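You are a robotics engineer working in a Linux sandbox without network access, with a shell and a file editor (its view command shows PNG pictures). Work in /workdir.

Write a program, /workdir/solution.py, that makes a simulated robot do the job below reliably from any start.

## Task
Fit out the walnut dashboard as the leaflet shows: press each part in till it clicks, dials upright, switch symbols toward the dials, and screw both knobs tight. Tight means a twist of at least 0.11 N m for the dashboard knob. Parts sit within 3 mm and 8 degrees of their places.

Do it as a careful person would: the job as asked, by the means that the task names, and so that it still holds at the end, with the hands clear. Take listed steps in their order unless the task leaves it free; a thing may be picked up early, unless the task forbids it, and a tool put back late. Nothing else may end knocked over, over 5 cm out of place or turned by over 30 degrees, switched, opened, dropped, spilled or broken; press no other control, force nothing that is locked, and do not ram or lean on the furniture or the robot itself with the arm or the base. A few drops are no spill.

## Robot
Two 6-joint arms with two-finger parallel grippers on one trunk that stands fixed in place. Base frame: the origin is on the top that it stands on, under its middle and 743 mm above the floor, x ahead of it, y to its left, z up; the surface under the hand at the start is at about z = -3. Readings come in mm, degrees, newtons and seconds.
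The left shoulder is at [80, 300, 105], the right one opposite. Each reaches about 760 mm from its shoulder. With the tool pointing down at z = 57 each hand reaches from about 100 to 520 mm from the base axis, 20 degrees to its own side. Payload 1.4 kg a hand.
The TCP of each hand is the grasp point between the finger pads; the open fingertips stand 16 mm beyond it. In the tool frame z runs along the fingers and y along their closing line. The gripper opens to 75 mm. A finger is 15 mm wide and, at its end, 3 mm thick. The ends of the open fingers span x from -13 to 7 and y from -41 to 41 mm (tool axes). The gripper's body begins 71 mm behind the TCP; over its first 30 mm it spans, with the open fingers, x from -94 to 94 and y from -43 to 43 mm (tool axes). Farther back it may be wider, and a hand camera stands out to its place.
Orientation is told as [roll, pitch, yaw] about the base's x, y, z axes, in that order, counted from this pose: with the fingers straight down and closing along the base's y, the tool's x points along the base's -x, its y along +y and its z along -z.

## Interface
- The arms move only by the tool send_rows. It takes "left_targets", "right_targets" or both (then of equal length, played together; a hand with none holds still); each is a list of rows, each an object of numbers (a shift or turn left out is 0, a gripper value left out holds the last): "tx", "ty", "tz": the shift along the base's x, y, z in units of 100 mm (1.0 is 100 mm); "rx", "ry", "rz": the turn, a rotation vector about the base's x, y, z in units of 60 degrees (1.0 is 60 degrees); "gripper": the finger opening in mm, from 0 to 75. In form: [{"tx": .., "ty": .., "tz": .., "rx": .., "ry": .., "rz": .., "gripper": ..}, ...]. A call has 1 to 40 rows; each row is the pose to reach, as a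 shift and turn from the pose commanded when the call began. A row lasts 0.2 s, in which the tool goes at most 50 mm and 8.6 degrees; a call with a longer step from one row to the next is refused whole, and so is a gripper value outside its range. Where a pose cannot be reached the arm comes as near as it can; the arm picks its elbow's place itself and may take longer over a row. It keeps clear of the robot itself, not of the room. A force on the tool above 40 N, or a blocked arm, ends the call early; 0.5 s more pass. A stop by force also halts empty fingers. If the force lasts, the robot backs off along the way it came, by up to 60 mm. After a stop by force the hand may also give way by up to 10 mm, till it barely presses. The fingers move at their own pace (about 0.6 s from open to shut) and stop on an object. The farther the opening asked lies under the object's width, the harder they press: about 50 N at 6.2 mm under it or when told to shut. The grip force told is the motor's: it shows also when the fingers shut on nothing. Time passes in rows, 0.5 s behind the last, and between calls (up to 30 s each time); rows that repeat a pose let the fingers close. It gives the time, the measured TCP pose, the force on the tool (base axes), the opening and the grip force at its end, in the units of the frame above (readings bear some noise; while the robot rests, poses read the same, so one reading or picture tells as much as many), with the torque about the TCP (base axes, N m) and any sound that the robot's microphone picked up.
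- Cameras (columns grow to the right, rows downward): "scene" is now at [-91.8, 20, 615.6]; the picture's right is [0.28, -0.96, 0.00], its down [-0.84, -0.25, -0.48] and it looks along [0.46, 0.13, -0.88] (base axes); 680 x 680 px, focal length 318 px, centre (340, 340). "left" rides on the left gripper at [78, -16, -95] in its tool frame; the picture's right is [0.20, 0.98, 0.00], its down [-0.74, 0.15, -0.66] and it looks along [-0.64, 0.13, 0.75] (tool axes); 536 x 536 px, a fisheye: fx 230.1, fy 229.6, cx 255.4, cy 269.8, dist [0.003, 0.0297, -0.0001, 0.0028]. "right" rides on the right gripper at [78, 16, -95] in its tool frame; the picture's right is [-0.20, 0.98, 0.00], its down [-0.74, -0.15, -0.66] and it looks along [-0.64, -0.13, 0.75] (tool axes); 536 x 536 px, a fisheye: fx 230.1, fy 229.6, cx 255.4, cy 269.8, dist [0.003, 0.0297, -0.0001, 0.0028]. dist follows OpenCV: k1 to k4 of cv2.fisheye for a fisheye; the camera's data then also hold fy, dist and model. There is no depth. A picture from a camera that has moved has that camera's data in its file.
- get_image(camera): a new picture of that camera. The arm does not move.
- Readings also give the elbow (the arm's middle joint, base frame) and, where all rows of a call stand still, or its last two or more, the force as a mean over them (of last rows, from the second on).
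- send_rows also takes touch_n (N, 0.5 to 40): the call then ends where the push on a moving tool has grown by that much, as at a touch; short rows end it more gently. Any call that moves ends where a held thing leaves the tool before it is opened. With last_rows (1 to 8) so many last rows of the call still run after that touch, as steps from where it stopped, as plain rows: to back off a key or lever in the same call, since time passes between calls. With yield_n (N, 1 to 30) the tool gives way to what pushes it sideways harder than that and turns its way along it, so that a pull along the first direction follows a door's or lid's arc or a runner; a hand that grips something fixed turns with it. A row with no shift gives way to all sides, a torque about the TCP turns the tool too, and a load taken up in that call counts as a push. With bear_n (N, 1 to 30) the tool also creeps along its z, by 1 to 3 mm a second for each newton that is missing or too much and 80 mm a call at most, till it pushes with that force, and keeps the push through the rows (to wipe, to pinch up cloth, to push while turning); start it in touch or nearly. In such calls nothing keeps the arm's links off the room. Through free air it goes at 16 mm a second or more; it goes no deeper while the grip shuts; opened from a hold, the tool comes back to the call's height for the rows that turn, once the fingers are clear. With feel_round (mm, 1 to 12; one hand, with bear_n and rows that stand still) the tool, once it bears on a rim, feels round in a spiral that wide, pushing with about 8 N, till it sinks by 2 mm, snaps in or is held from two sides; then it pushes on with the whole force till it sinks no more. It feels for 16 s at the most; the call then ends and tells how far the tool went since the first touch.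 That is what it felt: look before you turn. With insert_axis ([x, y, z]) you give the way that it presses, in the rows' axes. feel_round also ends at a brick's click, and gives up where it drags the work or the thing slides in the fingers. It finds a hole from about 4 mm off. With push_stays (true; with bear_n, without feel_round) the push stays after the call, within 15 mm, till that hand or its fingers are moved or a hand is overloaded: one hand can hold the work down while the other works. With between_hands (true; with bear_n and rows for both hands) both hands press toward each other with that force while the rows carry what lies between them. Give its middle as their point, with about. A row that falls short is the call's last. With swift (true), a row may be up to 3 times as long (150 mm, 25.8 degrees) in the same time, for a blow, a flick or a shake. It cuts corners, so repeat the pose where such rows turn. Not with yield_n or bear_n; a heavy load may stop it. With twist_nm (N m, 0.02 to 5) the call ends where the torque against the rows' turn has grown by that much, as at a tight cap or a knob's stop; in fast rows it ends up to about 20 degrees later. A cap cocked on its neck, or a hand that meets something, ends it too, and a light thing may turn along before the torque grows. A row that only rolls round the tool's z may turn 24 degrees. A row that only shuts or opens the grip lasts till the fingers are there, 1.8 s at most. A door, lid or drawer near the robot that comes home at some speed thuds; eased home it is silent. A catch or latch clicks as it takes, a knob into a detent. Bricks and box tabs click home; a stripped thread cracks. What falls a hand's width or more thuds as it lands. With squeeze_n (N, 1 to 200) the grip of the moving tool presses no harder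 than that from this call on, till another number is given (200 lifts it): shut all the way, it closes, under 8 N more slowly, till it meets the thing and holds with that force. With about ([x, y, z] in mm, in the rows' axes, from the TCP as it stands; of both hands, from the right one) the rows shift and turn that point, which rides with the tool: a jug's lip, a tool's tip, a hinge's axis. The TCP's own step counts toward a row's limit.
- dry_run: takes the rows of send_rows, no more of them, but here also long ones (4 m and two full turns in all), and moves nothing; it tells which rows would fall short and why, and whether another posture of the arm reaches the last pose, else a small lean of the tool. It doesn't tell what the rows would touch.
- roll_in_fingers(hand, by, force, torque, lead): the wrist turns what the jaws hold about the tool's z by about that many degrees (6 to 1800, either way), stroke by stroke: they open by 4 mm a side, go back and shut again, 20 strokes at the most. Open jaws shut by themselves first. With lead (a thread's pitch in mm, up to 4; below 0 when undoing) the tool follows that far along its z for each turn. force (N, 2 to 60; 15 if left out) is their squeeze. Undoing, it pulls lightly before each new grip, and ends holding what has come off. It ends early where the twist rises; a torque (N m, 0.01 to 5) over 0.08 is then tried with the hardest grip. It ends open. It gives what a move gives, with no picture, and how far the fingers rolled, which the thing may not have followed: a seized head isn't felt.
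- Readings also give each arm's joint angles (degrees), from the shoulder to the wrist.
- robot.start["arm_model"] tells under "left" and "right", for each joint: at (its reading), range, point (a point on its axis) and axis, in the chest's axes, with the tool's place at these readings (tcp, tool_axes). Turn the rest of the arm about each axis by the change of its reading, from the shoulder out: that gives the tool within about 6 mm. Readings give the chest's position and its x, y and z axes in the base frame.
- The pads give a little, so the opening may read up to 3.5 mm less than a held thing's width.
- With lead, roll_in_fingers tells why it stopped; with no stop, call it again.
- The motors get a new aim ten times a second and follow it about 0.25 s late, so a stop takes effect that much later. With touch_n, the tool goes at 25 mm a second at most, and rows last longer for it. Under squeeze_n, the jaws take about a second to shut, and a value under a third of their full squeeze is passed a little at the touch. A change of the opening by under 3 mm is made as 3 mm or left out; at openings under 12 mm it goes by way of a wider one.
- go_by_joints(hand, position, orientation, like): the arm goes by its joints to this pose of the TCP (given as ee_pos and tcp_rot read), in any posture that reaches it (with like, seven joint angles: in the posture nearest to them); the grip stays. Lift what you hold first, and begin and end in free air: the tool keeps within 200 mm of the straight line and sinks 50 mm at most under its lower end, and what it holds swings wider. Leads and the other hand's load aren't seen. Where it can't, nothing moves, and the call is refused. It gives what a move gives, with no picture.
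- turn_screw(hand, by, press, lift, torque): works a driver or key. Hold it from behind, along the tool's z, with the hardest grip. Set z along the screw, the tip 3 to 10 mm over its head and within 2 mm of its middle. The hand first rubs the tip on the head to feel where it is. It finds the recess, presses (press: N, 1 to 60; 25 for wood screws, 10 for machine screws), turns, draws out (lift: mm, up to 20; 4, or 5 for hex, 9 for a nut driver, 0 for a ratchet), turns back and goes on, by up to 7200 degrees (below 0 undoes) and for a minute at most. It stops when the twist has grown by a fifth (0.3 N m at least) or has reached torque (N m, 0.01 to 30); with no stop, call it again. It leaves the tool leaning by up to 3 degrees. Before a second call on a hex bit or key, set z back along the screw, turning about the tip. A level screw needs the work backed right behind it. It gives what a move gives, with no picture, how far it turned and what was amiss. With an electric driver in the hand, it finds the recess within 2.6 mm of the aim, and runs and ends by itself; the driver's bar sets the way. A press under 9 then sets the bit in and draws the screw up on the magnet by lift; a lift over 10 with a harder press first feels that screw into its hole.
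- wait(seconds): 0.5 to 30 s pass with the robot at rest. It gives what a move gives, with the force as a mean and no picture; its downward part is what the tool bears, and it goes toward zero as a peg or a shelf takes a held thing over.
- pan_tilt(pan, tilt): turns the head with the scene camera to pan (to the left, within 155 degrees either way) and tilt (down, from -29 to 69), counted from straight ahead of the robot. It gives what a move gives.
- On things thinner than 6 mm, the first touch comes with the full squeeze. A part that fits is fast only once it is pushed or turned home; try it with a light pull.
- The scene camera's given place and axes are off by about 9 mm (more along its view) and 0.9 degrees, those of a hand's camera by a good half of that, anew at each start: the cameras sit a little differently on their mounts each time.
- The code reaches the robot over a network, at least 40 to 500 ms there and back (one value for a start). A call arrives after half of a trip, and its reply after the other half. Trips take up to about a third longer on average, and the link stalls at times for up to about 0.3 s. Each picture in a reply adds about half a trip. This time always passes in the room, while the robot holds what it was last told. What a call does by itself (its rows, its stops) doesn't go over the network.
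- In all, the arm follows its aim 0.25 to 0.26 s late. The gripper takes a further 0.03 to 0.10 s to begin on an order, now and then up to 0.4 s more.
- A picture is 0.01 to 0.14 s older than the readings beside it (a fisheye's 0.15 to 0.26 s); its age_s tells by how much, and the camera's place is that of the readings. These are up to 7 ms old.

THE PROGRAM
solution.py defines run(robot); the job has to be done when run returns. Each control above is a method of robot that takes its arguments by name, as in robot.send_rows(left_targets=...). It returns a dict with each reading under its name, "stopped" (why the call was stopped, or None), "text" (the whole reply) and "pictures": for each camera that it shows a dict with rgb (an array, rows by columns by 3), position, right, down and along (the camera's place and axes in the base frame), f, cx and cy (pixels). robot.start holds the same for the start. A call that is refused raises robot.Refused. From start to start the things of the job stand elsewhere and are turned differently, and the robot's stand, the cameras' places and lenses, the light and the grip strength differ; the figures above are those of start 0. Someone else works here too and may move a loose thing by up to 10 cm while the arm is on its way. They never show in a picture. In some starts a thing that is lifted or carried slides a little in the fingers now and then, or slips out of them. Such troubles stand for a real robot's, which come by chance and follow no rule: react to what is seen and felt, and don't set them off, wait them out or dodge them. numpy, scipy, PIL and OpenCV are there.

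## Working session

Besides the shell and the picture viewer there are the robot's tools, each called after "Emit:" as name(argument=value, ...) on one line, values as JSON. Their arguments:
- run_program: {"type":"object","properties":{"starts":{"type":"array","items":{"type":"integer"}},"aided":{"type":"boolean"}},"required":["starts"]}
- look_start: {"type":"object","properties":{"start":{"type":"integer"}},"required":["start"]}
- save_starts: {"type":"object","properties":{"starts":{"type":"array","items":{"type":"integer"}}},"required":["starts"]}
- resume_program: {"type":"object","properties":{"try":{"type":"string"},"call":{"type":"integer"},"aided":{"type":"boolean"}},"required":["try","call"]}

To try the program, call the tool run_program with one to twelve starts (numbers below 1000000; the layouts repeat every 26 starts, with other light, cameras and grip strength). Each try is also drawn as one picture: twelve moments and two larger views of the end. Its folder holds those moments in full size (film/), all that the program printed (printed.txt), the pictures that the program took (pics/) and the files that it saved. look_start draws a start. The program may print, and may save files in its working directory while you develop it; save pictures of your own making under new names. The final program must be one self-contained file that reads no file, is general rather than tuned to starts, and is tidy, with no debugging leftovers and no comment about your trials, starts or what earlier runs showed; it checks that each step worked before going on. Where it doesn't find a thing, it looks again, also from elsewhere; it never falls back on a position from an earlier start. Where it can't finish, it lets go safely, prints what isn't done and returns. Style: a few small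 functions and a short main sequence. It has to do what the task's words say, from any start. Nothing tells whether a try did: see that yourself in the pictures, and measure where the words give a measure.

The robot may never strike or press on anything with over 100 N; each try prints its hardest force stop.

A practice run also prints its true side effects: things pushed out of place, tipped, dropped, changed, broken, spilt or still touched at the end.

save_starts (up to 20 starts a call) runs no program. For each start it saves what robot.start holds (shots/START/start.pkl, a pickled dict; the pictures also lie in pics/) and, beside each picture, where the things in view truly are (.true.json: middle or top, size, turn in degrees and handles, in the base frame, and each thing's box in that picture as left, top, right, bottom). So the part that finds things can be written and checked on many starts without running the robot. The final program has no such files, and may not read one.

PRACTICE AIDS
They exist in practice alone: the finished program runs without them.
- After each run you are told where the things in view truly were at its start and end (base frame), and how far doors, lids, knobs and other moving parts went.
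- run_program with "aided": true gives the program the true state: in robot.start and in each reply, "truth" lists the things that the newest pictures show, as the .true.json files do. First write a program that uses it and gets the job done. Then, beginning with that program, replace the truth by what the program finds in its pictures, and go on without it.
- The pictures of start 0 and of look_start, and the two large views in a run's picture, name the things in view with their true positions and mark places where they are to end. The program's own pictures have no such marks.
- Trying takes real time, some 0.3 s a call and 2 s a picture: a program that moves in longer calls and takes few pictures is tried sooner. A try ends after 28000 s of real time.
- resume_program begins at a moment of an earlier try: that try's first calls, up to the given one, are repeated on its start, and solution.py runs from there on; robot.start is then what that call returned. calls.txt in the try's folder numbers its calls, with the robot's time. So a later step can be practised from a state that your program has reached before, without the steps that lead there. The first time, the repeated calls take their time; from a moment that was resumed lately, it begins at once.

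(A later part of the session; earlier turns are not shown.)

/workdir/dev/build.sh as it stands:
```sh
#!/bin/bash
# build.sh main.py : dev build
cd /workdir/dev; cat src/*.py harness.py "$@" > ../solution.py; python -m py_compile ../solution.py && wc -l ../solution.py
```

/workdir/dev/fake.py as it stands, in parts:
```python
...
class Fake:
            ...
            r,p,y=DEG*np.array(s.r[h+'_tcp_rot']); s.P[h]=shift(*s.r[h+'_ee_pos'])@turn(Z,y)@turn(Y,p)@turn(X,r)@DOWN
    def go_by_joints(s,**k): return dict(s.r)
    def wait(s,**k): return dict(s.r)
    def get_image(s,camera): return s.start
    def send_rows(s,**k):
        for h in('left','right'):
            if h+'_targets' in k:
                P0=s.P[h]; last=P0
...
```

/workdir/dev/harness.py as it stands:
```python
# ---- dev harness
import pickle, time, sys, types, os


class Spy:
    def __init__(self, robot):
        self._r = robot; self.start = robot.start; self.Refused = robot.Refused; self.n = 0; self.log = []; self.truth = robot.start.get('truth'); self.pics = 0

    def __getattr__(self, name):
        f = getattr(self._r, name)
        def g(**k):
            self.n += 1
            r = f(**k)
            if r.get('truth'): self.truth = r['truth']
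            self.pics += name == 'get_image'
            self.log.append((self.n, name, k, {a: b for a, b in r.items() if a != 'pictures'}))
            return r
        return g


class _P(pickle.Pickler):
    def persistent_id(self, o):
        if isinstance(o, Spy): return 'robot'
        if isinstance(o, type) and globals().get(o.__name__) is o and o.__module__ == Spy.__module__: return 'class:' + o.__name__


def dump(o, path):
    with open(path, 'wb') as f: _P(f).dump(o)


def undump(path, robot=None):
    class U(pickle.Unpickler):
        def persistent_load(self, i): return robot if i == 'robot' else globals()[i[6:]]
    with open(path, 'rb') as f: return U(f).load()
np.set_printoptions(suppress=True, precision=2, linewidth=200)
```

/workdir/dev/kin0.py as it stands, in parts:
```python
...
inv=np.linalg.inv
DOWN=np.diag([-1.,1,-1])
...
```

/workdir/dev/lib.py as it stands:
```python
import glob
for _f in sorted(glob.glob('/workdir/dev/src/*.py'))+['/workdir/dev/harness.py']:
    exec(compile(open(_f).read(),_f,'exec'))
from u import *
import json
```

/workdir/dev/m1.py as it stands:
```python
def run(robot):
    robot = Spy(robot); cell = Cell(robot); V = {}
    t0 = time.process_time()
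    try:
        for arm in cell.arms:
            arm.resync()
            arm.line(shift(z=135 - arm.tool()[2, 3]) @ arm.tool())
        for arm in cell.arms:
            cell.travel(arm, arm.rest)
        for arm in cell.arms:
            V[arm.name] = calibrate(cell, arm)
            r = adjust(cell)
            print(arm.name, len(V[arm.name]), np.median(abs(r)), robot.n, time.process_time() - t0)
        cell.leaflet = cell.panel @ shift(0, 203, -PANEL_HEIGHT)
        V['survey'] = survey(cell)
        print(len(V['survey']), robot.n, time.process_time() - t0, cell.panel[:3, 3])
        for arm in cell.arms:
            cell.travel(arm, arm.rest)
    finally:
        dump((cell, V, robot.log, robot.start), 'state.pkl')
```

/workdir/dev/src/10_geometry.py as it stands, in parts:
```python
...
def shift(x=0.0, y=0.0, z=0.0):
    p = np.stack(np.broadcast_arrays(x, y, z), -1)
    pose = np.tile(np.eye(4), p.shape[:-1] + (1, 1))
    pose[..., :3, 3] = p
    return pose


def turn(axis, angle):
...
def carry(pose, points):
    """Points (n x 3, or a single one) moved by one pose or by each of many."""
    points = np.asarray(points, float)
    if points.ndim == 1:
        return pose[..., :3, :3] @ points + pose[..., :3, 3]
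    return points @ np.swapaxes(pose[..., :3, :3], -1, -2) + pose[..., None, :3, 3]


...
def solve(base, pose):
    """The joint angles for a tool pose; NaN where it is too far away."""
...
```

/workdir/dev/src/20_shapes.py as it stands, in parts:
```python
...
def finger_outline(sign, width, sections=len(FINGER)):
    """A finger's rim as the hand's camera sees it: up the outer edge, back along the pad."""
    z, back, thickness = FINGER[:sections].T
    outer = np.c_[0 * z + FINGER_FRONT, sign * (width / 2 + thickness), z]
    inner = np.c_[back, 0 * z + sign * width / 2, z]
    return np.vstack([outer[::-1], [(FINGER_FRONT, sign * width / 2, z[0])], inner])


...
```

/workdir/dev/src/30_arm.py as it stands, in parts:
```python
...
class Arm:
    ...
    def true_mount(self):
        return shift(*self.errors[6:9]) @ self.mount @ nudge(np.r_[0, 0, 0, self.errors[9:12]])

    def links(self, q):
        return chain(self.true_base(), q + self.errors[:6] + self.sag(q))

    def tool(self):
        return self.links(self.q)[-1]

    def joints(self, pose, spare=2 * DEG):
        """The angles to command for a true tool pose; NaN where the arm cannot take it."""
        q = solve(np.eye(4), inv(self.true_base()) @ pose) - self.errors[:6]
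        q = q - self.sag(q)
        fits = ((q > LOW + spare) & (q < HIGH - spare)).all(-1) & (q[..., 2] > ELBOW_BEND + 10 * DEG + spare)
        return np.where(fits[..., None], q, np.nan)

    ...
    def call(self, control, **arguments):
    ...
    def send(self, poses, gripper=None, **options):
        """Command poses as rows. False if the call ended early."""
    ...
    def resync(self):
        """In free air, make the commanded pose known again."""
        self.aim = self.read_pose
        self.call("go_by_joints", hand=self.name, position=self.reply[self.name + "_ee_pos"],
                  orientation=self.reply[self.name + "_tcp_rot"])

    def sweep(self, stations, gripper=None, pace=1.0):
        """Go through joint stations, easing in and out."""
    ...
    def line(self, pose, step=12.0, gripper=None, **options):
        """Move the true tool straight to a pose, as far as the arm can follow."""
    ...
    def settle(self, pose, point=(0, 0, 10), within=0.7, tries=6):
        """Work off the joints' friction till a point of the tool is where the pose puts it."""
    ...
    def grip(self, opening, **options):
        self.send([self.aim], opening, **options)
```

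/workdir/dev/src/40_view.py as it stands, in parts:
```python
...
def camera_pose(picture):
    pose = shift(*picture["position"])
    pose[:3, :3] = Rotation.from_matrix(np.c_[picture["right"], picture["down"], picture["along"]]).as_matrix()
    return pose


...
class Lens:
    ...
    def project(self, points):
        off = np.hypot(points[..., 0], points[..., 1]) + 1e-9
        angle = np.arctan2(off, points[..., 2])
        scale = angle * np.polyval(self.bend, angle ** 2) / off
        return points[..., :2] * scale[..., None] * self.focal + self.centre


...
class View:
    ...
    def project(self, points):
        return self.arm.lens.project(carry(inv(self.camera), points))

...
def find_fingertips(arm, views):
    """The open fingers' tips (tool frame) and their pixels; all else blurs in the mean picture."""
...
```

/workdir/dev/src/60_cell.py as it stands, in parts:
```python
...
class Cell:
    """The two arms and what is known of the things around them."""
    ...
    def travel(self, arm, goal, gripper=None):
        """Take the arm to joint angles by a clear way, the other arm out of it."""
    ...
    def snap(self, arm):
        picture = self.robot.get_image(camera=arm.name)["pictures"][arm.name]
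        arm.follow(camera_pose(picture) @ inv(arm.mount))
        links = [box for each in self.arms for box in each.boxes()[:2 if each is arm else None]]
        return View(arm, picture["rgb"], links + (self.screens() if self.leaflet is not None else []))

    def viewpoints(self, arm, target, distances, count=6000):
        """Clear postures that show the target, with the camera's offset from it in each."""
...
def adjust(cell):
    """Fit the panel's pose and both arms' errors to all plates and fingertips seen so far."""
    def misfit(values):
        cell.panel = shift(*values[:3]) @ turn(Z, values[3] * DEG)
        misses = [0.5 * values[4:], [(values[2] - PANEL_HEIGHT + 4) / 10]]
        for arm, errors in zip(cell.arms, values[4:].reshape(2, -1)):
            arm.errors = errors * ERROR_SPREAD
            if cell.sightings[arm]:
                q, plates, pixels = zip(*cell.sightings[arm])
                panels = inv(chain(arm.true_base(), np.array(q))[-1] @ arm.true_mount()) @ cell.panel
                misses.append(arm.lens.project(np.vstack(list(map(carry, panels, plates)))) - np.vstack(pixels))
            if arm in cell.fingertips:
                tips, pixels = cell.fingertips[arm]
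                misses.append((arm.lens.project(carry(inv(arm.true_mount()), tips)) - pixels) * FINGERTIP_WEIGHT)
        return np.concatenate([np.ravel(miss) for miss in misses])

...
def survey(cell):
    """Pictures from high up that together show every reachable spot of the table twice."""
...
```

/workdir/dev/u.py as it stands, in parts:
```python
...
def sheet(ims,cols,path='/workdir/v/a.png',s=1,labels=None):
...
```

```bash
cd /workdir/dev && python - <<'EOF'
p='fake.py'; s=open(p).read()
s=s.replace("    def get_image(s,camera): return s.start\n","""    def get_image(s,camera):
        p=dict(s.start['pictures'][camera]); C=s.P[camera]@inv(s.P0[camera])@camera_pose(p)
        p.update(position=C[:3,3],right=C[:3,0],down=C[:3,1],along=C[:3,2]); return {'pictures':{camera:p}}
""").replace("    def go_by_joints","        s.P0=dict(s.P)\n    def go_by_joints")
open(p,'w').write(s)
from fake import *
import time
for n in (0,5,11):
    t=time.time(); r=Fake(n); cell=Cell(r)
    for arm in cell.arms:
        arm.resync(); arm.line(shift(z=135 - arm.tool()[2, 3]) @ arm.tool())
    for arm in cell.arms: cell.travel(arm, arm.rest)
    print(r.rows,time.time()-t)
    for arm in cell.arms:
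        q,o=cell.viewpoints(arm,cell.panel[:3,3],(200,260)); print(len(q), (o[:,2]/norm(o,axis=1)).max())
        q,o=cell.viewpoints(arm,cell.panel[:3,3],(125,220)); print(len(q), (o[:,2]/norm(o,axis=1)).max())
    cell.leaflet = cell.panel @ shift(0, 203, -PANEL_HEIGHT)
    V=survey(cell); print(len(V),r.rows,time.time()-t)
    print(np.array([v.camera[:3,3] for v in V]).round().T)
EOF
./build.sh m1.py
```

```text
25 0.017907142639160156
728 0.998592092975848
366 0.9995204748402604
713 0.9999650034285343
390 0.9973540847150313
17 330 0.6743571758270264
[[ 315.   25.  334.  242.  454.  339.  -75.  361.  114.  395.   21.  219.  469.  316.  425.   96.  -35.]
 [-430. -468. -249.   -5. -350. -736. -509. -545.  -62.  337.  490.  547.  413.  652.  220.   93.  670.]
 [ 338.  312.  303.  308.  368.  328.  343.  402.  399.  293.  346.  351.  397.  329.  362.  367.  309.]]
25 0.01524972915649414
733 0.9986148407726648
367 0.9994250808170441
713 0.9999434178727757
395 0.9973897777041278
17 330 0.5927457809448242
[[ 315.   24.  334.  242.  455.  339.  -75.  362.  115.  395.   22.  219.  469.  316.  424.   96.  -35.]
 [-430. -468. -249.   -5. -350. -737. -508. -546.  -62.  337.  490.  547.  412.  652.  220.   93.  670.]
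 [ 338.  311.  303.  308.  368.  328.  343.  402.  399.  293.  346.  351.  397.  329.  362.  367.  309.]]
25 0.01557469367980957
732 0.9986496325100227
367 0.9994794516832698
714 0.9999490406564028
388 0.9972565788798154
17 330 0.596942663192749
[[ 315.   25.  334.  242.  454.  339.  -75.  361.  115.  395.   21.  219.  469.  316.  425.   96.  -35.]
 [-430. -468. -249.   -5. -351. -736. -509. -546.  -63.  337.  490.  547.  413.  652.  220.   93.  670.]
 [ 338.  311.  303.  308.  368.  328.  343.  402.  399.  293.  346.  351.  397.  329.  362.  367.  309.]]
733 ../solution.py
```

Emit:
run_program(starts=[5,0,11,10], aided=true)

```text
start 5: the program ran to its end; ended at 263 s after 149 calls; force stops 0; side effects: none; picture: runs/007_start5/film.png
truly, at the start (base frame, mm): oil dial gauge middle [130.0, 42.0, 20.0], turned 60.0 degrees; water dial gauge middle [283.0, 306.0, 20.0], turned 33.0 degrees; fuel dial gauge middle [417.0, 265.0, 20.0], turned 86.0 degrees; amps dial gauge middle [472.0, 15.0, 20.0], turned 79.0 degrees; air vent middle [182.0, 211.0, 20.0], turned 103.0 degrees; air vent middle [342.0, 406.0, 20.0], turned 40.0 degrees; lights switch middle [287.0, -432.0, 10.0], turned -22.0 degrees; wipers switch middle [175.0, -331.0, 10.0], turned -69.0 degrees; hazard switch middle [313.0, -543.0, 10.0], turned 175.0 degrees; fan switch middle [567.0, -343.0, 10.0], turned -154.0 degrees; fog switch middle [122.0, -449.0, 10.0], turned -75.0 degrees; green warning lamp middle [565.0, -416.0, 8.0], turned -125.0 degrees; red warning lamp middle [392.0, -584.0, 8.0], turned 93.0 degrees; blue warning lamp middle [447.0, -575.0, 8.0], turned -172.0 degrees; cigar lighter middle [138.0, -530.0, 11.0], turned -34.0 degrees;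 dashboard knob middle [178.0, -430.0, 11.0], turned -95.0 degrees
truly, at the end (base frame, mm): oil dial gauge middle [130.0, 42.0, 20.0], turned 60.0 degrees; water dial gauge middle [283.0, 306.0, 20.0], turned 33.0 degrees; fuel dial gauge middle [417.0, 265.0, 20.0], turned 86.0 degrees; amps dial gauge middle [472.0, 15.0, 20.0], turned 79.0 degrees; air vent middle [182.0, 211.0, 20.0], turned 103.0 degrees; air vent middle [342.0, 406.0, 20.0], turned 40.0 degrees; lights switch middle [287.0, -432.0, 10.0], turned -22.0 degrees; wipers switch middle [175.0, -331.0, 10.0], turned -69.0 degrees; hazard switch middle [313.0, -543.0, 10.0], turned 175.0 degrees; fan switch middle [567.0, -343.0, 10.0], turned -154.0 degrees; fog switch middle [122.0, -449.0, 10.0], turned -75.0 degrees; green warning lamp middle [565.0, -416.0, 8.0], turned -125.0 degrees; red warning lamp middle [392.0, -584.0, 8.0], turned 93.0 degrees; blue warning lamp middle [447.0, -575.0, 8.0], turned -172.0 degrees; cigar lighter middle [138.0, -530.0, 11.0], turned -34.0 degrees; dashboard knob middle [178.0, -430.0, 11.0], turned -95.0 degrees
left 14 1.1850008572598085 49 2.7914978699999997
right 16 1.435300927032813 98 6.811762303
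16 147 7.538004702 [318.55 -68.27  68.97]

start 0: the program ran to its end; ended at 284 s after 163 calls; force stops 0; side effects: none; picture: runs/007_start0/film.png
truly, at the start (base frame, mm): oil dial gauge middle [347.0, 610.0, 19.0], turned -122.0 degrees; water dial gauge middle [53.0, 548.0, 19.0], turned -3.0 degrees; fuel dial gauge middle [516.0, 537.0, 19.0], turned -23.0 degrees; amps dial gauge middle [376.0, 477.0, 19.0], turned 92.0 degrees; air vent middle [470.0, 375.0, 19.0], turned -73.0 degrees; air vent middle [143.0, 588.0, 19.0], turned -122.0 degrees; lights switch middle [454.0, 46.0, 8.0], turned 46.0 degrees; wipers switch middle [69.0, 91.0, 8.0], turned 70.0 degrees; hazard switch middle [159.0, -120.0, 8.0], turned -126.0 degrees; fan switch middle [119.0, -212.0, 8.0], turned -31.0 degrees; fog switch middle [225.0, -284.0, 8.0], turned -75.0 degrees; green warning lamp middle [249.0, -355.0, 6.0], turned -66.0 degrees; red warning lamp middle [565.0, -89.0, 6.0], turned -143.0 degrees; blue warning lamp middle [535.0, -184.0, 6.0], turned 19.0 degrees; cigar lighter middle [36.0, -131.0, 9.0], turned -119.0 degrees; dashboard knob middle [232.0, -124.0, 10.0], turned 146.0 degrees
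truly, at the end (base frame, mm): oil dial gauge middle [347.0, 610.0, 19.0], turned -122.0 degrees; water dial gauge middle [53.0, 548.0, 19.0], turned -3.0 degrees; fuel dial gauge middle [516.0, 537.0, 19.0], turned -23.0 degrees; amps dial gauge middle [376.0, 477.0, 19.0], turned 92.0 degrees; air vent middle [470.0, 375.0, 19.0], turned -73.0 degrees; air vent middle [143.0, 588.0, 19.0], turned -122.0 degrees; lights switch middle [454.0, 46.0, 8.0], turned 46.0 degrees; wipers switch middle [69.0, 91.0, 8.0], turned 70.0 degrees; hazard switch middle [159.0, -120.0, 8.0], turned -126.0 degrees; fan switch middle [119.0, -212.0, 8.0], turned -31.0 degrees; fog switch middle [225.0, -284.0, 8.0], turned -75.0 degrees; green warning lamp middle [249.0, -355.0, 6.0], turned -66.0 degrees; red warning lamp middle [565.0, -89.0, 6.0], turned -143.0 degrees; blue warning lamp middle [535.0, -184.0, 6.0], turned 19.0 degrees; cigar lighter middle [36.0, -131.0, 9.0], turned -119.0 degrees; dashboard knob middle [232.0, -124.0, 10.0], turned 146.0 degrees
left 19 0.8528689348613625 63 3.5890719239999997
right 18 1.0294932489843802 118 7.732862424000001
14 161 8.423670140999999 [303.48 189.16  58.34]

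start 11: the program ran to its end; ended at 303 s after 153 calls; force stops 0; side effects: none; picture: runs/007_start11/film.png
truly, at the start (base frame, mm): oil dial gauge middle [121.0, -60.0, 21.0], turned -118.0 degrees; water dial gauge middle [472.0, 95.0, 21.0], turned -176.0 degrees; fuel dial gauge middle [147.0, 100.0, 21.0], turned -157.0 degrees; amps dial gauge middle [452.0, -61.0, 21.0], turned -10.0 degrees; air vent middle [554.0, 216.0, 21.0], turned 24.0 degrees; air vent middle [446.0, 212.0, 21.0], turned -4.0 degrees; lights switch middle [313.0, -644.0, 11.0], turned 100.0 degrees; wipers switch middle [150.0, -195.0, 11.0], turned 155.0 degrees; hazard switch middle [380.0, -614.0, 11.0], turned 75.0 degrees; fan switch middle [237.0, -526.0, 11.0], turned -82.0 degrees; fog switch middle [198.0, -703.0, 11.0], turned 51.0 degrees; green warning lamp middle [496.0, -452.0, 8.0], turned 69.0 degrees; red warning lamp middle [377.0, -508.0, 8.0], turned 50.0 degrees; blue warning lamp middle [490.0, -552.0, 8.0], turned -8.0 degrees; cigar lighter middle [327.0, -562.0, 12.0], turned 90.0 degrees; dashboard knob middle [544.0, -675.0, 12.0], turned -3.0 degrees
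truly, at the end (base frame, mm): oil dial gauge middle [121.0, -60.0, 21.0], turned -118.0 degrees; water dial gauge middle [472.0, 95.0, 21.0], turned -176.0 degrees; fuel dial gauge middle [147.0, 100.0, 21.0], turned -157.0 degrees; amps dial gauge middle [452.0, -61.0, 21.0], turned -10.0 degrees; air vent middle [554.0, 216.0, 21.0], turned 24.0 degrees; air vent middle [446.0, 212.0, 21.0], turned -4.0 degrees; lights switch middle [313.0, -644.0, 11.0], turned 100.0 degrees; wipers switch middle [150.0, -195.0, 11.0], turned 155.0 degrees; hazard switch middle [380.0, -614.0, 11.0], turned 75.0 degrees; fan switch middle [237.0, -526.0, 11.0], turned -82.0 degrees; fog switch middle [198.0, -703.0, 11.0], turned 51.0 degrees; green warning lamp middle [496.0, -452.0, 8.0], turned 69.0 degrees; red warning lamp middle [377.0, -508.0, 8.0], turned 50.0 degrees; blue warning lamp middle [490.0, -552.0, 8.0], turned -8.0 degrees; cigar lighter middle [327.0, -562.0, 12.0], turned 90.0 degrees; dashboard knob middle [544.0, -675.0, 12.0], turned -3.0 degrees
left 14 0.9431294645166872 48 2.94277036
right 15 1.029511975939414 96 7.309514139999999
18 151 8.081941333 [ 312.8  -206.87   73.62]

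start 10: the program ran to its end; ended at 302 s after 157 calls; force stops 0; side effects: none; picture: runs/007_start10/film.png
truly, at the start (base frame, mm): oil dial gauge middle [163.0, 488.0, 21.0], turned 52.0 degrees; water dial gauge middle [477.0, 522.0, 21.0], turned -123.0 degrees; fuel dial gauge middle [443.0, 400.0, 21.0], turned -67.0 degrees; amps dial gauge middle [409.0, 617.0, 21.0], turned 138.0 degrees; air vent middle [308.0, 556.0, 21.0], turned -173.0 degrees; air vent middle [185.0, 694.0, 21.0], turned 127.0 degrees; lights switch middle [156.0, -264.0, 10.0], turned -137.0 degrees; wipers switch middle [458.0, 280.0, 10.0], turned 102.0 degrees; hazard switch middle [147.0, 108.0, 10.0], turned 114.0 degrees; fan switch middle [259.0, -232.0, 10.0], turned -113.0 degrees; fog switch middle [448.0, -281.0, 10.0], turned 173.0 degrees; green warning lamp middle [351.0, -218.0, 8.0], turned 131.0 degrees; red warning lamp middle [302.0, -121.0, 8.0], turned -146.0 degrees; blue warning lamp middle [553.0, -117.0, 8.0], turned -165.0 degrees; cigar lighter middle [216.0, -123.0, 11.0], turned -171.0 degrees; dashboard knob middle [120.0, 7.0, 12.0], turned -126.0 degrees
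truly, at the end (base frame, mm): oil dial gauge middle [163.0, 488.0, 21.0], turned 52.0 degrees; water dial gauge middle [477.0, 522.0, 21.0], turned -123.0 degrees; fuel dial gauge middle [443.0, 400.0, 21.0], turned -67.0 degrees; amps dial gauge middle [409.0, 617.0, 21.0], turned 138.0 degrees; air vent middle [308.0, 556.0, 21.0], turned -173.0 degrees; air vent middle [185.0, 694.0, 21.0], turned 127.0 degrees; lights switch middle [156.0, -264.0, 10.0], turned -137.0 degrees; wipers switch middle [458.0, 280.0, 10.0], turned 102.0 degrees; hazard switch middle [147.0, 108.0, 10.0], turned 114.0 degrees; fan switch middle [259.0, -232.0, 10.0], turned -113.0 degrees; fog switch middle [448.0, -281.0, 10.0], turned 173.0 degrees; green warning lamp middle [351.0, -218.0, 8.0], turned 131.0 degrees; red warning lamp middle [302.0, -121.0, 8.0], turned -146.0 degrees; blue warning lamp middle [553.0, -117.0, 8.0], turned -165.0 degrees; cigar lighter middle [216.0, -123.0, 11.0], turned -171.0 degrees; dashboard knob middle [120.0, 7.0, 12.0], turned -126.0 degrees
left 17 1.057459157546191 57 3.393441492
right 16 0.9269616969208414 106 7.197779256
16 155 7.940506359999999 [308.84 197.57  74.61]
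```

```bash
cd /workdir/dev && sed -i 's/panels = inv(chain(arm.true_base(), np.array(q))\[-1\] @ arm.true_mount()) @ cell.panel/panels = inv(chain(arm.true_base(), q + arm.errors[:6])[-1] @ arm.true_mount()) @ cell.panel/' src/60_cell.py && python - <<'EOF'
from lib import *
ims=[]
for st in (5,0,11,10):
    cell,V,log,start=undump(f'../runs/007_start{st}/state.pkl')
    r=adjust(cell)
    for arm in cell.arms:
        for k in range(2):
            cell.fingertips[arm]=find_fingertips(arm,V[arm.name]); r=adjust(cell)
    print(st,np.median(abs(r)),np.percentile(abs(r),[90,99]),cell.panel[:3,3],[[len(s[1]) for s in cell.sightings[a]] for a in cell.arms])
    for arm in cell.arms:
        e=arm.errors; print('  ',e[:6]/DEG,e[6:9],e[9:12]/DEG,e[12:15],e[15:]/DEG, (arm.lens.project(carry(inv(arm.true_mount()),cell.fingertips[arm][0]))-cell.fingertips[arm][1]).ravel())
        m=np.mean([v.rgb for v in V[arm.name]],0); m=cv2.resize((255*(m/255)**.6).astype(np.uint8),None,fx=2,fy=2,interpolation=cv2.INTER_CUBIC)
        for s in (-1,1):
            p=arm.lens.project(carry(inv(arm.true_mount()),finger_outline(s,75)))
            for x in p: cv2.circle(m,((x*2+.5)*8).astype(int).tolist(),12,(255,0,0),-1,cv2.LINE_AA,3)
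        ims.append(m[430:800,120:920])
sheet(ims,2)
EOF
```

```text
5 0.1973598395011038 [0.56 1.07] [320.54 -57.21  69.8 ] [[14, 12, 11, 13, 4, 11, 6, 15, 13, 10, 1, 10, 8, 9], [11, 10, 8, 13, 8, 3, 8, 4, 8, 8, 13, 10, 9, 7]]
   [-0.11  0.18  0.63  1.83 -1.13 -0.88] [ 0.66  2.26 -6.11] [-0.42  0.39  0.  ] [ 6.28  2.15 -2.66] [ 0.15 -1.39] [-0.95 -3.27 -0.22 -2.71]
   [ 1.25  0.09  0.36 -2.76  1.25  1.84] [-5.83  4.71  4.99] [-0.    0.37  0.18] [-6.28 -2.15  1.41] [ 0.05 -1.  ] [-0.99 -0.76 -0.23 -2.49]
0 0.26929325008146066 [0.86 5.63] [296.77 181.92  68.06] [[9, 14, 11, 8, 8, 7, 4, 10, 9, 12, 10, 9, 10, 8], [11, 8, 8, 12, 6, 1, 1, 2, 3, 10, 1, 4, 1, 3]]
   [-0.42 -0.12  0.11  1.22  0.09 -1.91] [-1.75  3.94 -4.44] [ 0.38 -0.01  0.14] [-4.29  4.05 -2.7 ] [ 0.03 -0.76] [ 1.22 -3.24  1.48 -2.77]
   [-0.27  0.36 -0.03  4.07  0.24  3.25] [ 0.03 -0.81 -0.98] [-0.14 -0.35 -0.58] [ 4.29 -4.05  2.66] [-0.6  -1.19] [-1.69  0.2  -1.67  1.53]
11 0.23699245934130886 [0.56 0.97] [ 312.51 -208.57   71.55] [[12, 14, 11, 13, 10, 10, 5, 6, 8, 10, 11, 10, 10, 11], [12, 10, 9, 9, 9, 5, 7, 6, 7, 6, 8, 9, 9, 3]]
   [ 0.59 -0.4   0.68 -1.19  2.33 -0.1 ] [-5.85 -1.13  3.79] [ 0.11 -0.15  0.12] [ 0.71  0.55 -0.34] [ 0.32 -1.02] [ 0.49 -4.24  1.24 -3.01]
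   [-0.47  0.26 -0.38 -0.12 -1.15 -2.93] [-5.92  1.16 -3.44] [-0.29  0.63 -0.16] [-0.7  -0.55 -1.85] [ 0.07 -1.25] [-2.04 -2.45 -1.08 -3.04]
10 0.255312152432964 [0.86 1.91] [307.26 202.07  72.15] [[9, 8, 8, 9, 8, 6, 11, 8, 6, 8, 11, 11, 6, 9], [14, 13, 10, 9, 5, 10, 5, 6, 11, 6, 13, 2, 5, 5]]
   [ 0.35 -0.06 -0.62  1.66  0.68 -2.65] [ 2.09  3.3  -4.01] [-0.01  0.13  0.13] [ 3.69  0.39 -3.08] [-0.1  -0.82] [ 0.67 -2.96  1.45 -2.05]
   [ 0.25 -0.02  0.26 -1.76 -0.29 -3.46] [ 1.73  1.79 -3.7 ] [-0.07  0.37 -0.06] [-3.69 -0.39  0.43] [ 0.02 -1.25] [-0.54 -2.46 -0.32 -3.53]
```

View /workdir/v/a.png

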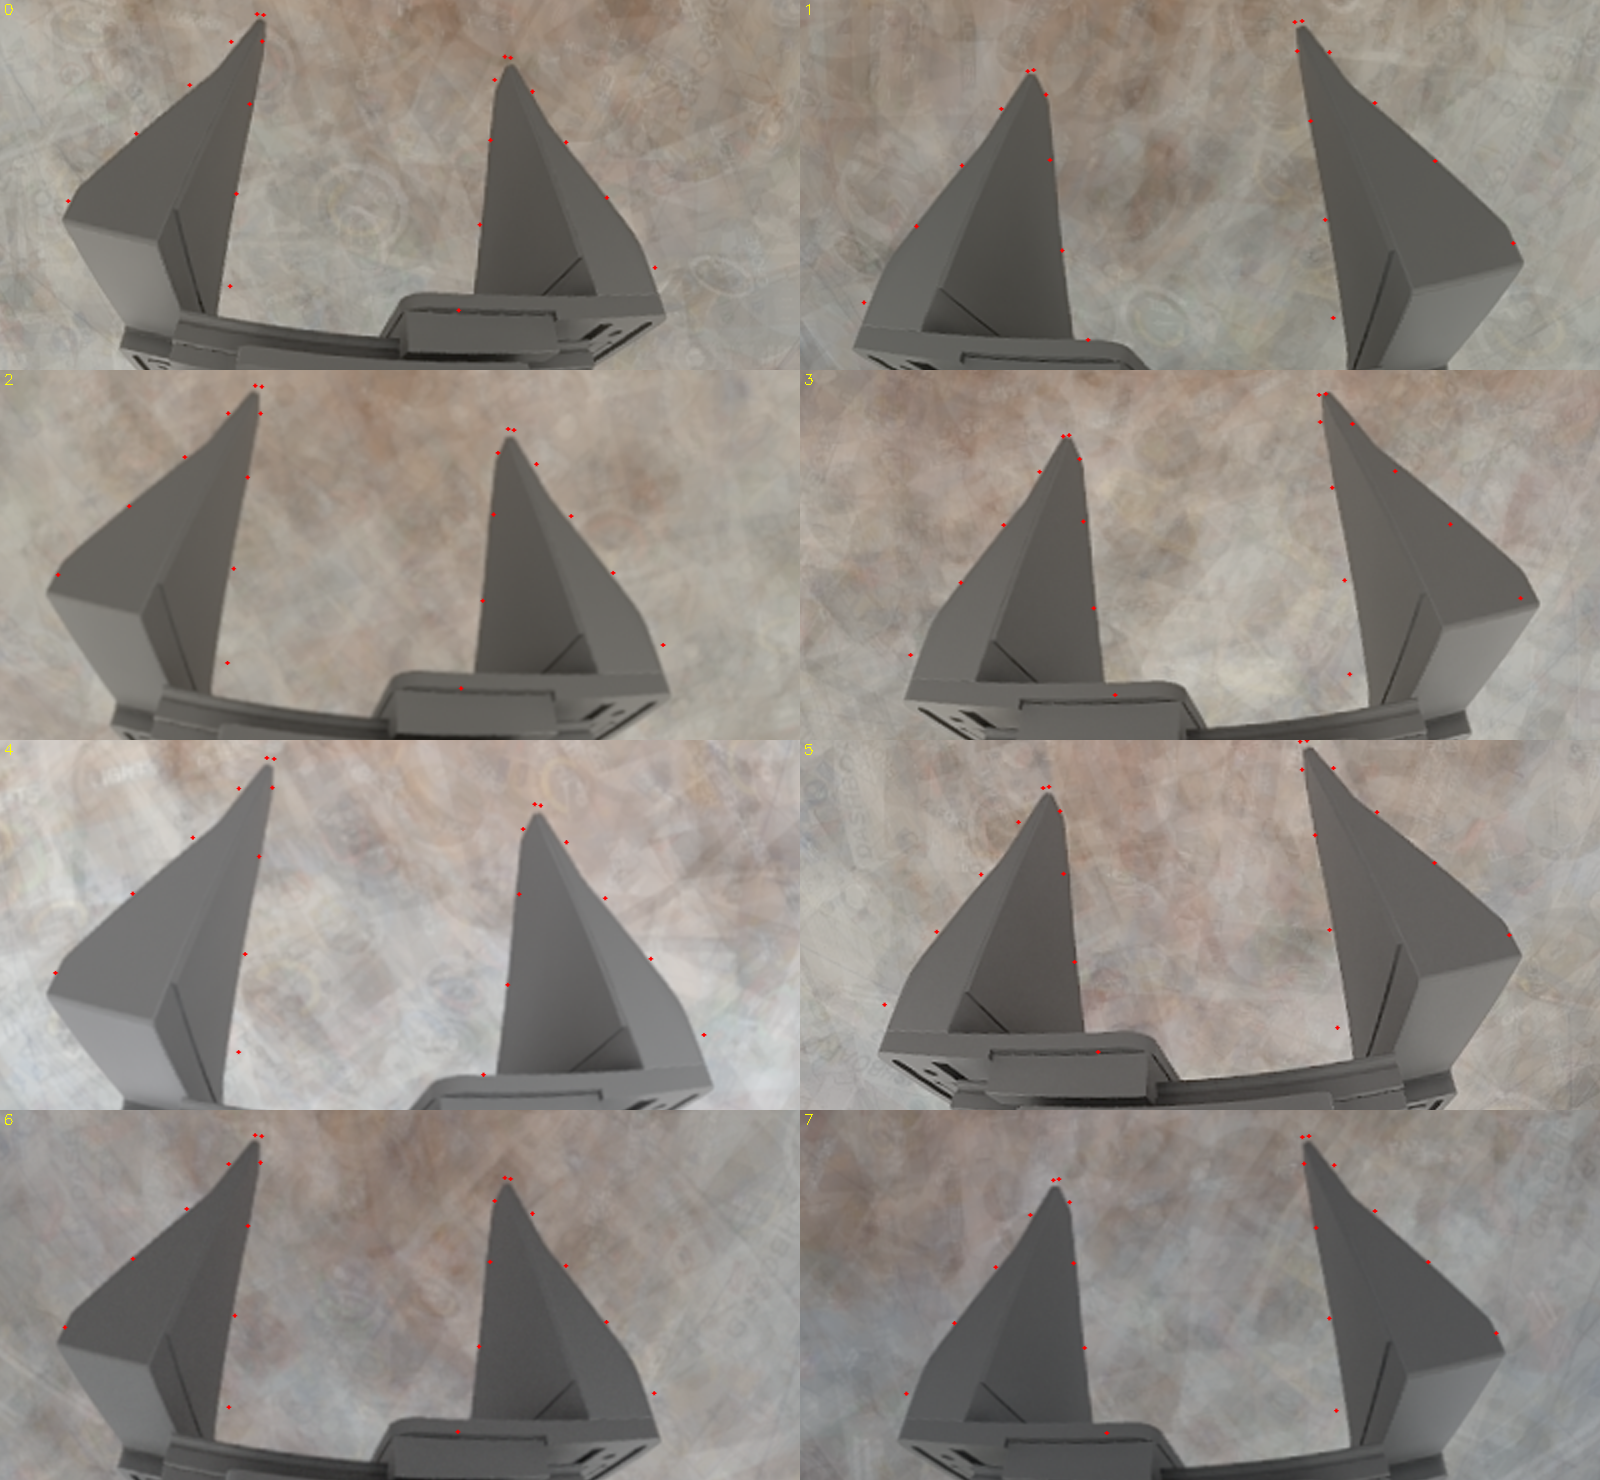

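```bash
cd /workdir/dev && tail -3 ../runs/007_start5/calls.txt | cut -c1-300 && cat > m2.py <<'EOF'
def run(robot):
    robot = Spy(robot)
    cell, V, log, start = undump('/workdir/runs/007_start5/state.pkl', robot)
    adjust(cell); cell.leaflet = cell.panel @ shift(0, 203, -PANEL_HEIGHT)
    W = cell.panel @ inv(shift(320.9, -60.5, 70) @ turn(Z, -93.62 * DEG))
    views = []
    def st(tag, arm):
        T = inv(cell.panel) @ arm.tool(); A = inv(cell.panel) @ arm.links(solve(arm.base, arm.aim))[-1]
        extra = [l for l in arm.reply['text'].splitlines() if not l.startswith(('left_', 'right_', 'chest', 'head', 't:'))]
        print(robot.n, tag, T[:3, 3], 'aim', A[:3, 3], 'F', arm.force, 'w', arm.width, arm.reply[arm.name + '_grip_force'], extra)
    def pick(arm, T, w=75):
        cell.travel(arm, arm.joints(shift(z=60) @ T), w); arm.line(shift(z=20) @ T); arm.settle(shift(z=20) @ T); views.append(cell.snap(arm))
        arm.line(T); print(arm.settle(T)); st('at', arm); views.append(cell.snap(arm))
        arm.grip(0, squeeze_n=25); st('grip', arm); views.append(cell.snap(arm))
        arm.line(shift(z=140 - T[2, 3]) @ T); st('up', arm); views.append(cell.snap(arm))
    try:
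        arm = cell.arms[0]
        p = carry(W, [283, 306, -2 + 51])
        pick(arm, shift(*p) @ DOWN)
        H = shift(*carry(cell.panel, [-38, 54, 16])) @ turn(Z, -30 * DEG) @ DOWN
        arm.line(shift(z=52) @ H, 30); arm.line(shift(z=40) @ H); print(arm.settle(shift(z=40) @ H)); st('over', arm); views.append(cell.snap(arm))
        for k in range(24):
            arm.send([shift(z=-2.2) @ arm.aim]); st('down', arm)
            if k % 6 == 5: views.append(cell.snap(arm))
            if arm.force[2] > 30: break
        arm.grip(75); st('open', arm)
        arm.line(shift(z=40) @ H); views.append(cell.snap(arm)); print([t for t in robot.truth if 'water' in t['name']])
        arm = cell.arms[1]
        p = carry(W, [178, -430, -2 + 26])
        pick(arm, shift(*p) @ turn(Z, -20 * DEG) @ DOWN, 45)
        H = shift(*carry(cell.panel, [-148, -44, 26])) @ turn(Z, 60 * DEG) @ DOWN
        arm.sweep([arm.joints(shift(z=40) @ H)]); arm.line(shift(z=24) @ H); print(arm.settle(shift(z=24) @ H)); st('over', arm); views.append(cell.snap(arm))
        for k in range(12):
            arm.send([shift(z=-1.5) @ arm.aim]); st('down', arm)
        views.append(cell.snap(arm))
        arm.call('roll_in_fingers', hand=arm.name, by=1500, force=15, torque=0.16, lead=1.5); st('roll', arm)
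        views.append(cell.snap(arm)); print([t for t in robot.truth if 'knob' in t['name']])
    finally:
        dump((cell, views, robot.log), 'state.pkl')
EOF
./build.sh m2.py
```

```text
147 257.3 s get_image
148 261.4 s send_rows
149 262.5 s send_rows
752 ../solution.py
```

Emit:
resume_program(try="007_start5", call=149, aided=true)

```text
start 5: the program crashed; ended at 322 s after 69 calls; force stops 0; side effects: dash choke is still touched; picture: runs/008_start5/film.png
truly, at the start (base frame, mm): oil dial gauge middle [130.0, 42.0, 20.0], turned 60.0 degrees; water dial gauge middle [283.0, 306.0, 20.0], turned 33.0 degrees; fuel dial gauge middle [417.0, 265.0, 20.0], turned 86.0 degrees; amps dial gauge middle [472.0, 15.0, 20.0], turned 79.0 degrees; air vent middle [182.0, 211.0, 20.0], turned 103.0 degrees; air vent middle [342.0, 406.0, 20.0], turned 40.0 degrees; lights switch middle [287.0, -432.0, 10.0], turned -22.0 degrees; wipers switch middle [175.0, -331.0, 10.0], turned -69.0 degrees; hazard switch middle [313.0, -543.0, 10.0], turned 175.0 degrees; fan switch middle [567.0, -343.0, 10.0], turned -154.0 degrees; fog switch middle [122.0, -449.0, 10.0], turned -75.0 degrees; green warning lamp middle [565.0, -416.0, 8.0], turned -125.0 degrees; red warning lamp middle [392.0, -584.0, 8.0], turned 93.0 degrees; blue warning lamp middle [447.0, -575.0, 8.0], turned -172.0 degrees; cigar lighter middle [138.0, -530.0, 11.0], turned -34.0 degrees; dashboard knob middle [178.0, -430.0, 11.0], turned -95.0 degrees
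truly, at the end (base frame, mm): oil dial gauge middle [130.0, 42.0, 20.0], turned 60.0 degrees; water dial gauge middle [385.0, 47.0, 84.0], turned 52.0 degrees; fuel dial gauge middle [417.0, 265.0, 20.0], turned 86.0 degrees; amps dial gauge middle [472.0, 15.0, 20.0], turned 79.0 degrees; air vent middle [182.0, 211.0, 20.0], turned 103.0 degrees; air vent middle [342.0, 406.0, 20.0], turned 40.0 degrees; lights switch middle [287.0, -432.0, 10.0], turned -22.0 degrees; wipers switch middle [175.0, -331.0, 10.0], turned -69.0 degrees; hazard switch middle [313.0, -543.0, 10.0], turned 175.0 degrees; fan switch middle [567.0, -343.0, 10.0], turned -154.0 degrees; fog switch middle [122.0, -449.0, 10.0], turned -75.0 degrees; green warning lamp middle [565.0, -416.0, 8.0], turned -125.0 degrees; red warning lamp middle [392.0, -584.0, 8.0], turned 93.0 degrees; blue warning lamp middle [447.0, -575.0, 8.0], turned -172.0 degrees; cigar lighter middle [138.0, -530.0, 11.0], turned -34.0 degrees; dashboard knob middle [178.0, -428.0, 127.0], turned -95.0 degrees
18.14] aim [-120.38   25.18   14.7 ] F [ 0.7 -0.9  0.7] w 75.1 0.1 ["left joints allow a turn about the tool's z of: [140.0, -100.0]"]
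[{'name': 'water dial gauge', 'centre': [354.0, 44.0, 92.0], 'size': [58.0, 58.0, 44.0], 'yaw': -8.0, 'tilt': 0, 'foot_top_z': [70.0, 114.0]}]
0.5858029356772653
64 at [ 378.2  -118.92  -46.22] aim [ 377.82 -120.97  -46.59] F [0.7 1.  0.1] w 45.1 0.1 ["right joints allow a turn about the tool's z of: [150.0, -100.0]"]
66 grip [ 377.99 -119.77  -46.29] aim [ 377.82 -120.97  -46.59] F [-0.1  0.7  0.9] w 27.0 21.9 ["right joints allow a turn about the tool's z of: [150.0, -100.0]"]
68 up [ 376.92 -120.87   69.08] aim [ 377.78 -119.3    70.21] F [-0.6  0.8 -1.6] w 27.0 21.4 ["right joints allow a turn about the tool's z of: [150.0, -100.0]"]
  r = _umath_linalg.det(a, signature=signature)
Traceback (most recent call last):
  File "solution.py", line 745, in run
    arm.sweep([arm.joints(shift(z=40) @ H)]); arm.line(shift(z=24) @ H); print(arm.settle(shift(z=24) @ H)); st('over', arm); views.append(cell.snap(arm))
    ~~~~~~~~~^^^^^^^^^^^^^^^^^^^^^^^^^^^^^^^
  File "solution.py", line 300, in sweep
    norm(rotvec(poses[1:], poses[:-1]), axis=1) / (7.2 * DEG)))] / pace
         ~~~~~~^^^^^^^^^^^^^^^^^^^^^^^
  File "solution.py", line 52, in rotvec
    return Rotation.from_matrix(a[..., :3, :3] @ np.swapaxes(b[..., :3, :3], -1, -2)).as_rotvec()
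           ~~~~~~~~~~~~~~~~~~~~^^^^^^^^^^^^^^^^^^^^^^^^^^^^^^^^^^^^^^^^^^^^^^^^^^^^^^
  File "scipy/spatial/transform/_rotation.pyx", line 1159, in scipy.spatial.transform._rotation.Rotation.from_matrix
numpy.linalg.LinAlgError: SVD did not converge
```

```bash
cd /workdir/dev && cut -c1-150 ../runs/008_start5/printed.txt | sed 's/\["left joints.*\]\]*//' | head -34; python - <<'EOF'
from lib import *
cell,views,log=undump('../runs/008_start5/state.pkl')
sheet([v.rgb[40:440,50:470] for v in views],4)
print(log[20][3]['text'])
EOF
```

```text
0.11847662803391917
14 at [-363.31  -60.84  -21.  ] aim [-363.44  -60.31  -20.21] F [-0.3  0.4  0.9] w 75.1 0.0 ["left joints allow a turn about the tool's z of: [120.0, 
16 grip [-363.33  -60.64  -20.99] aim [-363.44  -60.31  -20.21] F [ 0.  -0.4 -0.4] w 57.0 22.3 ["left joints allow a turn about the tool's z of: [120.
18 up [-363.25  -61.02   66.2 ] aim [-363.37  -61.04   70.22] F [ 0.8 -0.3 -2. ] w 57.0 22.3 ["left joints allow a turn about the tool's z of: [120.0,
86.66045021846668
20 over [-119.52   26.01   65.05] aim [-119.31   25.14   67.59] F [-3.4  3.8 -3.9] w 57.0 22.4 ["left joints allow a turn about the tool's z of: [140.
22 down [-118.76   26.96   65.12] aim [-119.36   25.14   65.38] F [-0.6  0.1 -1.1] w 57.0 22.7 ["left joints allow a turn about the tool's z of: [140.
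23 down [-119.34   26.05   60.78] aim [-119.4    25.14   63.17] F [ 1.  -1.1 -0.7] w 57.0 21.3 ["left joints allow a turn about the tool's z of: [140.
24 down [-119.71   25.76   57.32] aim [-119.45   25.14   60.97] F [ 1.3 -0.4 -1.6] w 57.0 22.5 ["left joints allow a turn about the tool's z of: [140.
25 down [-119.59   26.15   54.6 ] aim [-119.5    25.14   58.76] F [ 4.2 -2.6  1.1] w 57.0 22.3 ["left joints allow a turn about the tool's z of: [140.
26 down [-119.44   26.24   52.71] aim [-119.54   25.14   56.55] F [ 1.7 -0.8 -1.1] w 57.0 22.3 ["left joints allow a turn about the tool's z of: [140.
27 down [-119.58   26.2    50.79] aim [-119.59   25.14   54.35] F [ 1.8 -1.9  1.3] w 57.0 22.5 ["left joints allow a turn about the tool's z of: [140.
29 down [-119.7    26.01   50.75] aim [-119.63   25.14   52.14] F [ 2.5 -2.   1.7] w 57.0 22.3 ["left joints allow a turn about the tool's z of: [140.
30 down [-119.72   26.02   50.52] aim [-119.68   25.14   49.94] F [ 3.7 -1.4  4. ] w 57.0 21.7 ["left joints allow a turn about the tool's z of: [140.
31 down [-119.69   25.81   50.68] aim [-119.72   25.14   47.73] F [ 3.7 -2.2  4.7] w 57.0 22.3 ["left joints allow a turn about the tool's z of: [140.
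32 down [-119.83   25.77   50.67] aim [-119.77   25.14   45.53] F [ 3.9 -2.3  4.8] w 57.0 21.7 ["left joints allow a turn about the tool's z of: [140.
33 down [-120.06   25.46   50.41] aim [-119.81   25.14   43.32] F [ 2.4 -2.2  5.2] w 57.0 22.6 ["left joints allow a turn about the tool's z of: [140.
34 down [-119.98   25.51   50.16] aim [-119.86   25.14   41.12] F [ 2.7 -1.8  5. ] w 57.0 23.0 ["left joints allow a turn about the tool's z of: [140.
36 down [-120.13   25.59   50.22] aim [-119.9    25.14   38.92] F [ 4.4 -1.5  8.2] w 57.0 22.3 ["left joints allow a turn about the tool's z of: [140.
37 down [-119.93   25.67   49.88] aim [-119.94   25.15   36.71] F [ 2.  -1.   7.9] w 57.0 22.2 ["left joints allow a turn about the tool's z of: [140.
38 down [-120.04   25.61   49.46] aim [-119.99   25.15   34.51] F [ 2.5 -2.4  8.9] w 57.0 22.1 ["left joints allow a turn about the tool's z of: [140.
39 down [-120.26   25.14   49.36] aim [-120.03   25.15   32.31] F [ 2.  -1.6  8.2] w 57.0 22.0 ["left joints allow a turn about the tool's z of: [140.
40 down [-120.16   25.38   49.14] aim [-120.08   25.15   30.11] F [ 0.6 -2.1 10.1] w 57.2 23.1 ["left joints allow a turn about the tool's z of: [140.
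41 down [-120.25   25.31   48.97] aim [-120.12   25.16   27.9 ] F [ 1.5 -1.6 11.4] w 57.2 23.2 ["left joints allow a turn about the tool's z of: [140.
43 down [-120.14   25.43   48.47] aim [-120.16   25.16   25.7 ] F [ 0.3 -2.1 12.7] w 57.2 23.0 ["left joints allow a turn about the tool's z of: [140.
44 down [-119.99   25.42   48.13] aim [-120.21   25.16   23.5 ] F [ 0.3 -2.6 12.9] w 57.2 22.5 ["left joints allow a turn about the tool's z of: [140.
45 down [-119.99   25.45   47.93] aim [-120.25   25.17   21.3 ] F [ 0.9 -2.8 14.7] w 57.2 23.9 ["left joints allow a turn about the tool's z of: [140.
46 down [-120.09   25.43   47.84] aim [-120.29   25.17   19.1 ] F [ 1.5 -0.9 14.5] w 57.2 23.2 ["left joints allow a turn about the tool's z of: [140.
47 down [-120.11   25.51   47.73] aim [-120.34   25.17   16.9 ] F [ 0.6 -0.3 15.4] w 57.2 22.6 ["left joints allow a turn about the tool's z of: [140.
48 down [-120.01   25.4    47.5 ] aim [-120.38   25.18   14.7 ] F [ 1.7 -1.4 15.9] w 57.2 22.5 ["left joints allow a turn about the tool's z of: [140.
50 open [-121.56   24.35   18.14] aim [-120.38   25.18   14.7 ] F [ 0.7 -0.9  0.7] w 75.1 0.1 ["left joints allow a turn about the tool's z of: [140.0
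[{'name': 'water dial gauge', 'centre': [354.0, 44.0, 92.0], 'size': [58.0, 58.0, 44.0], 'yaw': -8.0, 'tilt': 0, 'foot_top_z': [70.0, 114.0]}]
0.5858029356772653
64 at [ 378.2  -118.92  -46.22] aim [ 377.82 -120.97  -46.59] F [0.7 1.  0.1] w 45.1 0.1 ["right joints allow a turn about the tool's z of: [150.0, -1
taken
```

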